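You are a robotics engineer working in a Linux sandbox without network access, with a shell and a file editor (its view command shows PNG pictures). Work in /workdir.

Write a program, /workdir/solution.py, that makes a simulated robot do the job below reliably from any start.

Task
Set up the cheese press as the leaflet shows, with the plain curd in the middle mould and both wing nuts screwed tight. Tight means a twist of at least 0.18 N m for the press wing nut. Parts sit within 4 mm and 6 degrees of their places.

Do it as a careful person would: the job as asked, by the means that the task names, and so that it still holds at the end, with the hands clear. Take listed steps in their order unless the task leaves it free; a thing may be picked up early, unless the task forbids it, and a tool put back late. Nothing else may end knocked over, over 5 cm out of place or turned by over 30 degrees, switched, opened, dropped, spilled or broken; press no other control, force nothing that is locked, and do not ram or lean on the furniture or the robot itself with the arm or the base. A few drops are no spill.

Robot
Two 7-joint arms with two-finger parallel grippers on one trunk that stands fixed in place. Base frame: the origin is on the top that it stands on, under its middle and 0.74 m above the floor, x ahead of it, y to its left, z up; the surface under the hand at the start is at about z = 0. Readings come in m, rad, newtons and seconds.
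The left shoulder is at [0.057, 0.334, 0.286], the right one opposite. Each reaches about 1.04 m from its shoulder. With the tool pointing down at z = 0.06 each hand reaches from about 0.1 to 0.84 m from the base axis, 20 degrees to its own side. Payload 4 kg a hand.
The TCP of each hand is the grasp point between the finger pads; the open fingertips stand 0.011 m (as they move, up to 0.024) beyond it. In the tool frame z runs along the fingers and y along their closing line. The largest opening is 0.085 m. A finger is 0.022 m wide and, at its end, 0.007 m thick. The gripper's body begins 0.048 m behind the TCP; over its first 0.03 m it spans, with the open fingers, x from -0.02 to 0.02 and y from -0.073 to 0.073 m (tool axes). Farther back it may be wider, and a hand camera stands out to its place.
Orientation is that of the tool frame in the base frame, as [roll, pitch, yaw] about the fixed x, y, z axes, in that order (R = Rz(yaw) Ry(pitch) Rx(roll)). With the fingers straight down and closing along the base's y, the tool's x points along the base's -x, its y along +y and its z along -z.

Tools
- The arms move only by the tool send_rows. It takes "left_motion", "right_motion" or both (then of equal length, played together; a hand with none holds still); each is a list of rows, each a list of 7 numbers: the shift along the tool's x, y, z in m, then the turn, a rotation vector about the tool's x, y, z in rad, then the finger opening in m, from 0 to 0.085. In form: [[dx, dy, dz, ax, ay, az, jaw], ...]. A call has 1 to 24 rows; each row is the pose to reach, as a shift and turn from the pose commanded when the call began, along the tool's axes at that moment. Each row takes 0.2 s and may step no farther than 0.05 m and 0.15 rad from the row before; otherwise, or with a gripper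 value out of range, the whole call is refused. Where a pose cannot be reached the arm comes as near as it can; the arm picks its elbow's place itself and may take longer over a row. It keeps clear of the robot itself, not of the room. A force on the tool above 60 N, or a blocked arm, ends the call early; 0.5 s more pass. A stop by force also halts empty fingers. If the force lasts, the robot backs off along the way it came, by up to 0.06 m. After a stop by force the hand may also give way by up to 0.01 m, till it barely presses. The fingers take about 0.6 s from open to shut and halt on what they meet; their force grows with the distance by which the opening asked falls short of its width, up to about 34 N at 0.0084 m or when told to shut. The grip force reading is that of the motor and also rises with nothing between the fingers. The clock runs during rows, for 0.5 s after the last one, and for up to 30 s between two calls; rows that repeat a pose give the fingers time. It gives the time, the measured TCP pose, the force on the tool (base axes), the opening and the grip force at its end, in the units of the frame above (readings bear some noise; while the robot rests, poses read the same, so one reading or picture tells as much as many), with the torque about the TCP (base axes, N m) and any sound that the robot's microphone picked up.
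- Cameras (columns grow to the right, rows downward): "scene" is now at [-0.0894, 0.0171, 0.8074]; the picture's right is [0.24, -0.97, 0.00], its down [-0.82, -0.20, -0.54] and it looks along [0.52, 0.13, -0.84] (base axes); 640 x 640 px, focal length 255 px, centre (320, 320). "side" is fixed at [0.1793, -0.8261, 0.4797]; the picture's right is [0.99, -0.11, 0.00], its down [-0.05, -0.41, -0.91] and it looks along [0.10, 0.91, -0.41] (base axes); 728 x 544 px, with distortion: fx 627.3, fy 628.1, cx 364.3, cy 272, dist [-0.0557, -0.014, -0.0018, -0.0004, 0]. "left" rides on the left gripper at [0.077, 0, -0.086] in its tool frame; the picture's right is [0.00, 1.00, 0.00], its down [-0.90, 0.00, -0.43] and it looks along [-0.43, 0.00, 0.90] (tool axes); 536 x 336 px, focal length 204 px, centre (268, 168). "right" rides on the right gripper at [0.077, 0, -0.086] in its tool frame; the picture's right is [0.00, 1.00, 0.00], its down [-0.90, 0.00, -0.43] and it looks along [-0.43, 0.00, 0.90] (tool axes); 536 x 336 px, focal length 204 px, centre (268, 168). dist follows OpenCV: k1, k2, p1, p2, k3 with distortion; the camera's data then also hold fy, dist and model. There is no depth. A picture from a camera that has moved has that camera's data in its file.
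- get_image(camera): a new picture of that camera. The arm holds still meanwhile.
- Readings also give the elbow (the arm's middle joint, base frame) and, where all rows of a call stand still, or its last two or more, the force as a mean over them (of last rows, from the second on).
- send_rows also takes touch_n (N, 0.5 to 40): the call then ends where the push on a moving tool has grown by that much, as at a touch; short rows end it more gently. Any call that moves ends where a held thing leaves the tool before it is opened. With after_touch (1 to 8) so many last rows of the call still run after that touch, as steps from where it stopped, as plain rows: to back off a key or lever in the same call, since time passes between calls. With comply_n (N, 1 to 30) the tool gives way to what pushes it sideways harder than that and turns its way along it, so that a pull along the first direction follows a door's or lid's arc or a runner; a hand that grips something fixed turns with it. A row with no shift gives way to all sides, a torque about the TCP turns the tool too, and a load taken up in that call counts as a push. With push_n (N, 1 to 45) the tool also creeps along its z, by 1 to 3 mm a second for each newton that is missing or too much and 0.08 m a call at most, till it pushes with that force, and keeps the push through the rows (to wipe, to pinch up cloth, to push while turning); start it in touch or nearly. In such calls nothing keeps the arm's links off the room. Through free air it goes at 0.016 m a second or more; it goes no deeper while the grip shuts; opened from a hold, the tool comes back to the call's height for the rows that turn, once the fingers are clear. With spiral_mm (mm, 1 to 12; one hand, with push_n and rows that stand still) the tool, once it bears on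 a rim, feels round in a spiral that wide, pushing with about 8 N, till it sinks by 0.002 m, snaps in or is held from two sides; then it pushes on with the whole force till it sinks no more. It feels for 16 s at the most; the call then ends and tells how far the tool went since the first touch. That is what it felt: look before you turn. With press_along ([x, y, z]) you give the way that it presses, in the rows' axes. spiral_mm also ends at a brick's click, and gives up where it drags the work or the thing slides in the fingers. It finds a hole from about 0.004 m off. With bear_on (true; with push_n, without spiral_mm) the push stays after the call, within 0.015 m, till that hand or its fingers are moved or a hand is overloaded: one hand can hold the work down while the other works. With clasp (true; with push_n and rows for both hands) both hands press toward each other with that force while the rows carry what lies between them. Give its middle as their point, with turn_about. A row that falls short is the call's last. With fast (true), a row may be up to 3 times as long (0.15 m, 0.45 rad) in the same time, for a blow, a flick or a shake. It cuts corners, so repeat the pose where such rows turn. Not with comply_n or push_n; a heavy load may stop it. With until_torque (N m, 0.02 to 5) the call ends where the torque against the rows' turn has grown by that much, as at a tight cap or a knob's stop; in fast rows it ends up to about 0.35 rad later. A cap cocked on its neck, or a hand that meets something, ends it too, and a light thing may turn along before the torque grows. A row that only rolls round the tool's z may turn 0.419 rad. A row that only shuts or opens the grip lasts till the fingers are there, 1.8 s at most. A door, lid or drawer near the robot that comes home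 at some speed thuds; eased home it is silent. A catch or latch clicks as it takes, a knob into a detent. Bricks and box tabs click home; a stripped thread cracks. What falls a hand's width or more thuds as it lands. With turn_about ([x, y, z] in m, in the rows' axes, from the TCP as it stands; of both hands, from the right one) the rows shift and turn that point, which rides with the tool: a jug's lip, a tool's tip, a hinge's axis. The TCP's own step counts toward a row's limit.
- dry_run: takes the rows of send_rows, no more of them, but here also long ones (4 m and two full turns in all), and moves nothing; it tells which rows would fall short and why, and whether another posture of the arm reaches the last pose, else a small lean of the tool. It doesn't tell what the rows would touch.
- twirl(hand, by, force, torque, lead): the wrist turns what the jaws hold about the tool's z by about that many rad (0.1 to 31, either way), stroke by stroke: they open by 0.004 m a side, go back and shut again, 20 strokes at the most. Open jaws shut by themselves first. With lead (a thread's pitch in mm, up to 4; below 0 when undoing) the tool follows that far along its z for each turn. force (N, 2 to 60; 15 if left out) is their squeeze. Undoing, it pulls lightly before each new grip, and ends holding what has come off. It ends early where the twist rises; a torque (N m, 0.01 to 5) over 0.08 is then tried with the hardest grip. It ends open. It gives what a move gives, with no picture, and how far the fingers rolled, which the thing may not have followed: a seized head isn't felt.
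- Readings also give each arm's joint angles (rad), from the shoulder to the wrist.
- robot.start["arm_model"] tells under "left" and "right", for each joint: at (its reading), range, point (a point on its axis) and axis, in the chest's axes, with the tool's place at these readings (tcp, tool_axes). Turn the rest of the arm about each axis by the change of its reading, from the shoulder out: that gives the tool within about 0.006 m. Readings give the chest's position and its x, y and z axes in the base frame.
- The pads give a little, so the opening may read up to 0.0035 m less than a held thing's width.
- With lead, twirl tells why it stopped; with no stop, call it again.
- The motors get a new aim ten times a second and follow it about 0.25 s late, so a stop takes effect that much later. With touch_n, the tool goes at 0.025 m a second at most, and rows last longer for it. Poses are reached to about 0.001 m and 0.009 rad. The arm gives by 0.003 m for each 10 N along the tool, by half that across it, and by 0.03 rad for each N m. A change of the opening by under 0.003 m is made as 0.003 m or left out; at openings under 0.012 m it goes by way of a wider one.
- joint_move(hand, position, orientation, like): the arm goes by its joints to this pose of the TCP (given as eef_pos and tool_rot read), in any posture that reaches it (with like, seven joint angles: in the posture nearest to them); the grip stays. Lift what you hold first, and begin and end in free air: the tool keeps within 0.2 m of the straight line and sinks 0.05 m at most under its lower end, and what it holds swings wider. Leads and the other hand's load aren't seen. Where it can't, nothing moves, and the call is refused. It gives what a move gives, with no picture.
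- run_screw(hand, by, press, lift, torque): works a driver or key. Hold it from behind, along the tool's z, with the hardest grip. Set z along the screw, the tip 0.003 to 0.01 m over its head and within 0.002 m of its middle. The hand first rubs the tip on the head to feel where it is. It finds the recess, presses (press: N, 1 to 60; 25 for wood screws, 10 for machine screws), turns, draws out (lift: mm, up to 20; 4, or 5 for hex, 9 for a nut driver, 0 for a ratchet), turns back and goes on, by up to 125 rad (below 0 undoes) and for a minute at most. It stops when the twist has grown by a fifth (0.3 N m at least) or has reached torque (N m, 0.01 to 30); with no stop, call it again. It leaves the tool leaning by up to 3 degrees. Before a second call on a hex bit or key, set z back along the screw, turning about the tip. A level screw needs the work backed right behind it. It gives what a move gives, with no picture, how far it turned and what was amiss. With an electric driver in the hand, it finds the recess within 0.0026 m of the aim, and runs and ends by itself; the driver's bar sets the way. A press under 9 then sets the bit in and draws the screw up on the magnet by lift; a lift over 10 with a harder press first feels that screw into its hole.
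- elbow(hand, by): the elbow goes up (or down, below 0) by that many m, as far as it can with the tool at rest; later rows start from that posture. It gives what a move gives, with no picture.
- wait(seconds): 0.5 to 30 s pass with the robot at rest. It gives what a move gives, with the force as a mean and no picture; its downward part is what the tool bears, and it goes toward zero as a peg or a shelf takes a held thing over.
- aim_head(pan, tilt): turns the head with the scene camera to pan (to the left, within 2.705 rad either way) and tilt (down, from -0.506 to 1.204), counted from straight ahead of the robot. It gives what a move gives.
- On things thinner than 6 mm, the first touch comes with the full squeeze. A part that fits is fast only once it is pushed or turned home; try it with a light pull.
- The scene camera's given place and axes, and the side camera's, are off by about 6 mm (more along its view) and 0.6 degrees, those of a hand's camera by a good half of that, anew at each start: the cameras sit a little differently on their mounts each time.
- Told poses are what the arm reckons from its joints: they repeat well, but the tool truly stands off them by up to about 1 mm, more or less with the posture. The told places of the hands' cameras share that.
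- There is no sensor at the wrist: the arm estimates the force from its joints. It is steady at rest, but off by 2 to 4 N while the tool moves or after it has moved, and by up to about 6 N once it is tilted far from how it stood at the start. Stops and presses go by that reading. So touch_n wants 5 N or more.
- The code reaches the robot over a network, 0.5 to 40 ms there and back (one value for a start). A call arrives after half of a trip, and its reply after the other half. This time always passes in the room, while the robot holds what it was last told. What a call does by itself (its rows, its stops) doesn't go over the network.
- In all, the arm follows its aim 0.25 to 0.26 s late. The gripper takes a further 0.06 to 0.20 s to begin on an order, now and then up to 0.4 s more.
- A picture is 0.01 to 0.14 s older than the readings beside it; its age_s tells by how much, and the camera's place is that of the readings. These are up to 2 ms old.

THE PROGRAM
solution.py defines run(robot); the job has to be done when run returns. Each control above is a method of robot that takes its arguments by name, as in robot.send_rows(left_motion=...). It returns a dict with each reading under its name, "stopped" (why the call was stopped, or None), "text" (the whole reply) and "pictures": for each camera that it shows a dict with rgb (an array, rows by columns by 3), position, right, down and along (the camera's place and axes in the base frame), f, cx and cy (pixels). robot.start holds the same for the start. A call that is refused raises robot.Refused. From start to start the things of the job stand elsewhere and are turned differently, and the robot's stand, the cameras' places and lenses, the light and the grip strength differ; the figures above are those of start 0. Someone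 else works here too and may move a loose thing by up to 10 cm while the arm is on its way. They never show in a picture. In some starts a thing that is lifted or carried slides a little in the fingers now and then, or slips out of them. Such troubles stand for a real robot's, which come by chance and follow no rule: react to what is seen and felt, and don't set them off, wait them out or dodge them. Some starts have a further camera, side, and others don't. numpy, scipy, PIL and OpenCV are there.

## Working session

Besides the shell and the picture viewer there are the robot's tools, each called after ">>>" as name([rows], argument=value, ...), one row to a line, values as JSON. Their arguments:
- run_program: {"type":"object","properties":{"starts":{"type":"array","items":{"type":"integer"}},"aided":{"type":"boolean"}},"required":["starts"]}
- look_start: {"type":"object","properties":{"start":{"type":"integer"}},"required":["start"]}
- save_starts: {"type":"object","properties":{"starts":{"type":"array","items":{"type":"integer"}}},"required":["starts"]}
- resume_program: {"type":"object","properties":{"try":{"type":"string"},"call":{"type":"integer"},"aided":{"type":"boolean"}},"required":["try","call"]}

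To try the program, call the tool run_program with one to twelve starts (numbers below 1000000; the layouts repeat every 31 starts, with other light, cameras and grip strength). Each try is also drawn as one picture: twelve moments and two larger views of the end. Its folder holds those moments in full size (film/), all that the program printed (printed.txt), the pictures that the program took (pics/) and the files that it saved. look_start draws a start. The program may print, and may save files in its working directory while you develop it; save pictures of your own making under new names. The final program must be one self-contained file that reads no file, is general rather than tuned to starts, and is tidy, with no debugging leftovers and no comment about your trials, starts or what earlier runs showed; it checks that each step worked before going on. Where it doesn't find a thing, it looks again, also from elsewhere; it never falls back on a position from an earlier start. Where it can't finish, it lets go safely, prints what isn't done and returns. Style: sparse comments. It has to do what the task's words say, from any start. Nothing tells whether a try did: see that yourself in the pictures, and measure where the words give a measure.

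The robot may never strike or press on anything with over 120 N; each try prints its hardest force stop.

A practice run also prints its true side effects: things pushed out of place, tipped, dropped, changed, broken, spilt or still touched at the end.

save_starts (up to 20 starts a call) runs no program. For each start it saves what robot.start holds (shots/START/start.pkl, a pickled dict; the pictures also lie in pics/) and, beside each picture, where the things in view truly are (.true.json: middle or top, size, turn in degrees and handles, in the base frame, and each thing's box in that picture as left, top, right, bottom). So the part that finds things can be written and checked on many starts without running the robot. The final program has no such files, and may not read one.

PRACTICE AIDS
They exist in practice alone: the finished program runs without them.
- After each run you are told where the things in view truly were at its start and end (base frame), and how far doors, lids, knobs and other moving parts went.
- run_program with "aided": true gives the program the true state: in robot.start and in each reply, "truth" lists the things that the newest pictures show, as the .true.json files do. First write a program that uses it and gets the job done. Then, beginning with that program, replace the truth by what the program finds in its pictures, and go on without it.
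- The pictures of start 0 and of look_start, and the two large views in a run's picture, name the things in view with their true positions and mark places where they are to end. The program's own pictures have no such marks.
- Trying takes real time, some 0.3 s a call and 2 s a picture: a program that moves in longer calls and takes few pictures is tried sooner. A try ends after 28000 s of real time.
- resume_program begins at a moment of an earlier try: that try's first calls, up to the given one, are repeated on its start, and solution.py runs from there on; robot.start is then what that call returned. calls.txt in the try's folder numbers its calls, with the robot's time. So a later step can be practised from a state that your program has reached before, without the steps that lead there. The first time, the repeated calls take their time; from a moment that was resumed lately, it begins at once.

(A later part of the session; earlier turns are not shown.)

View /workdir/pics/a.png

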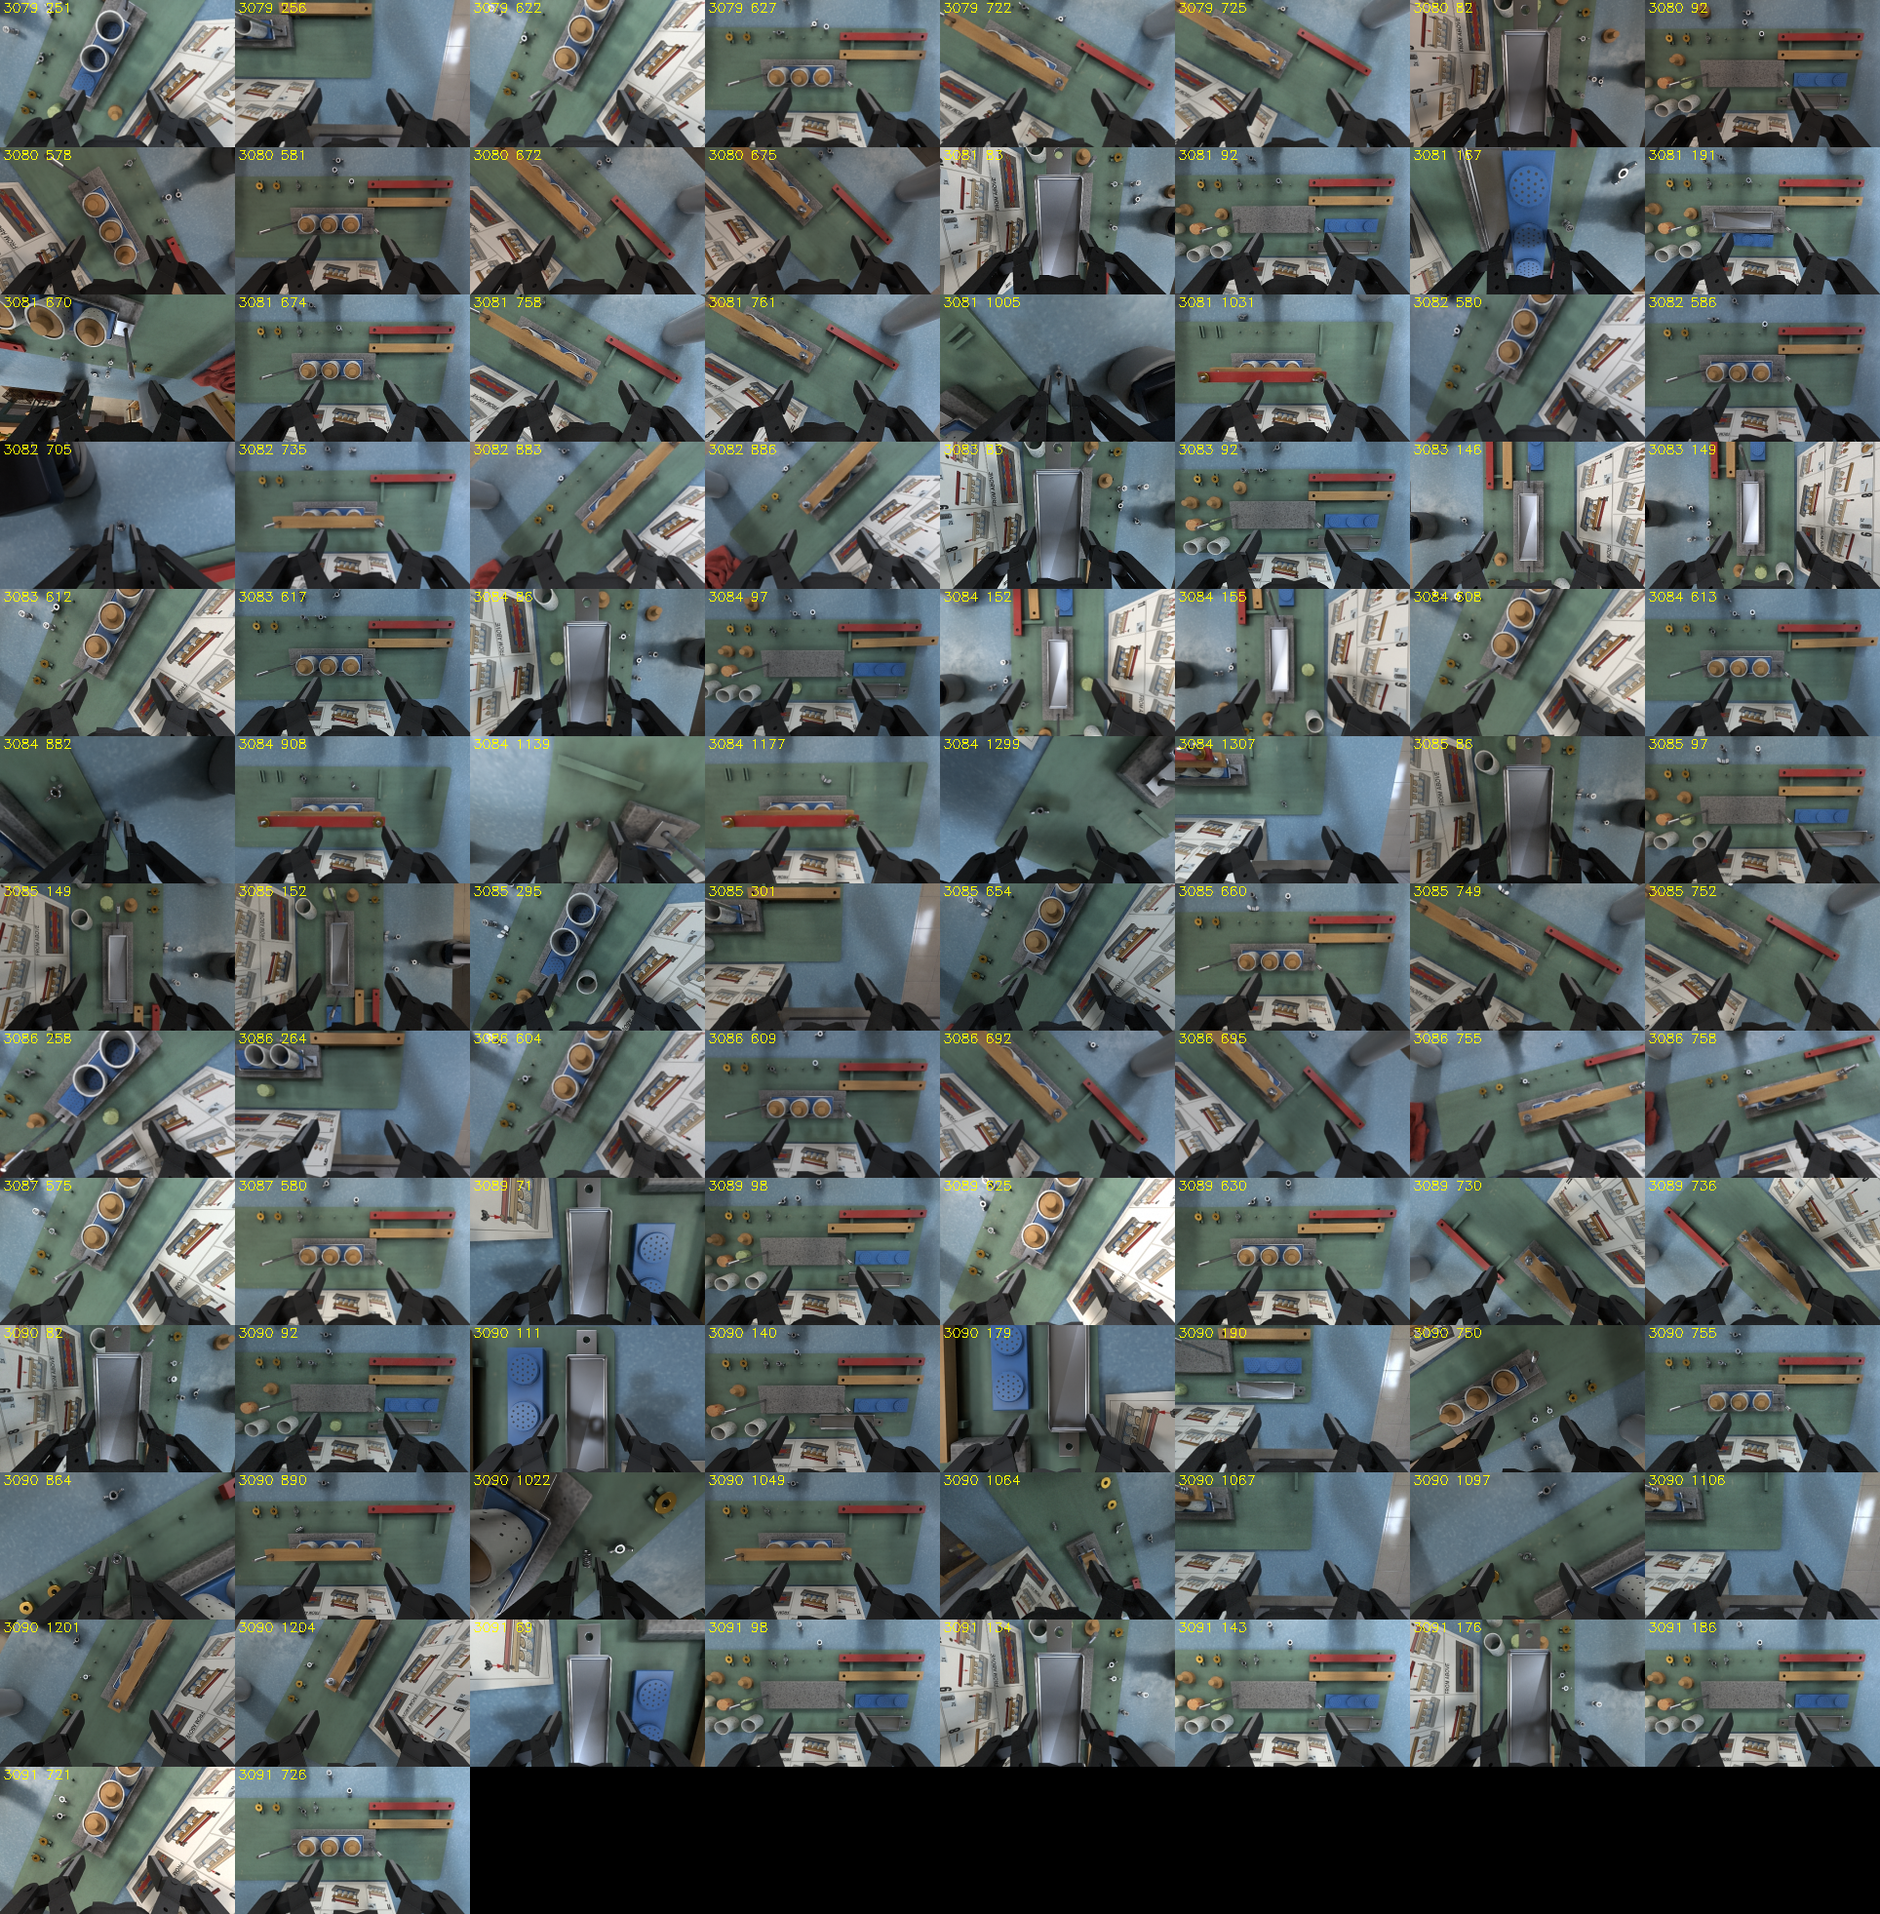

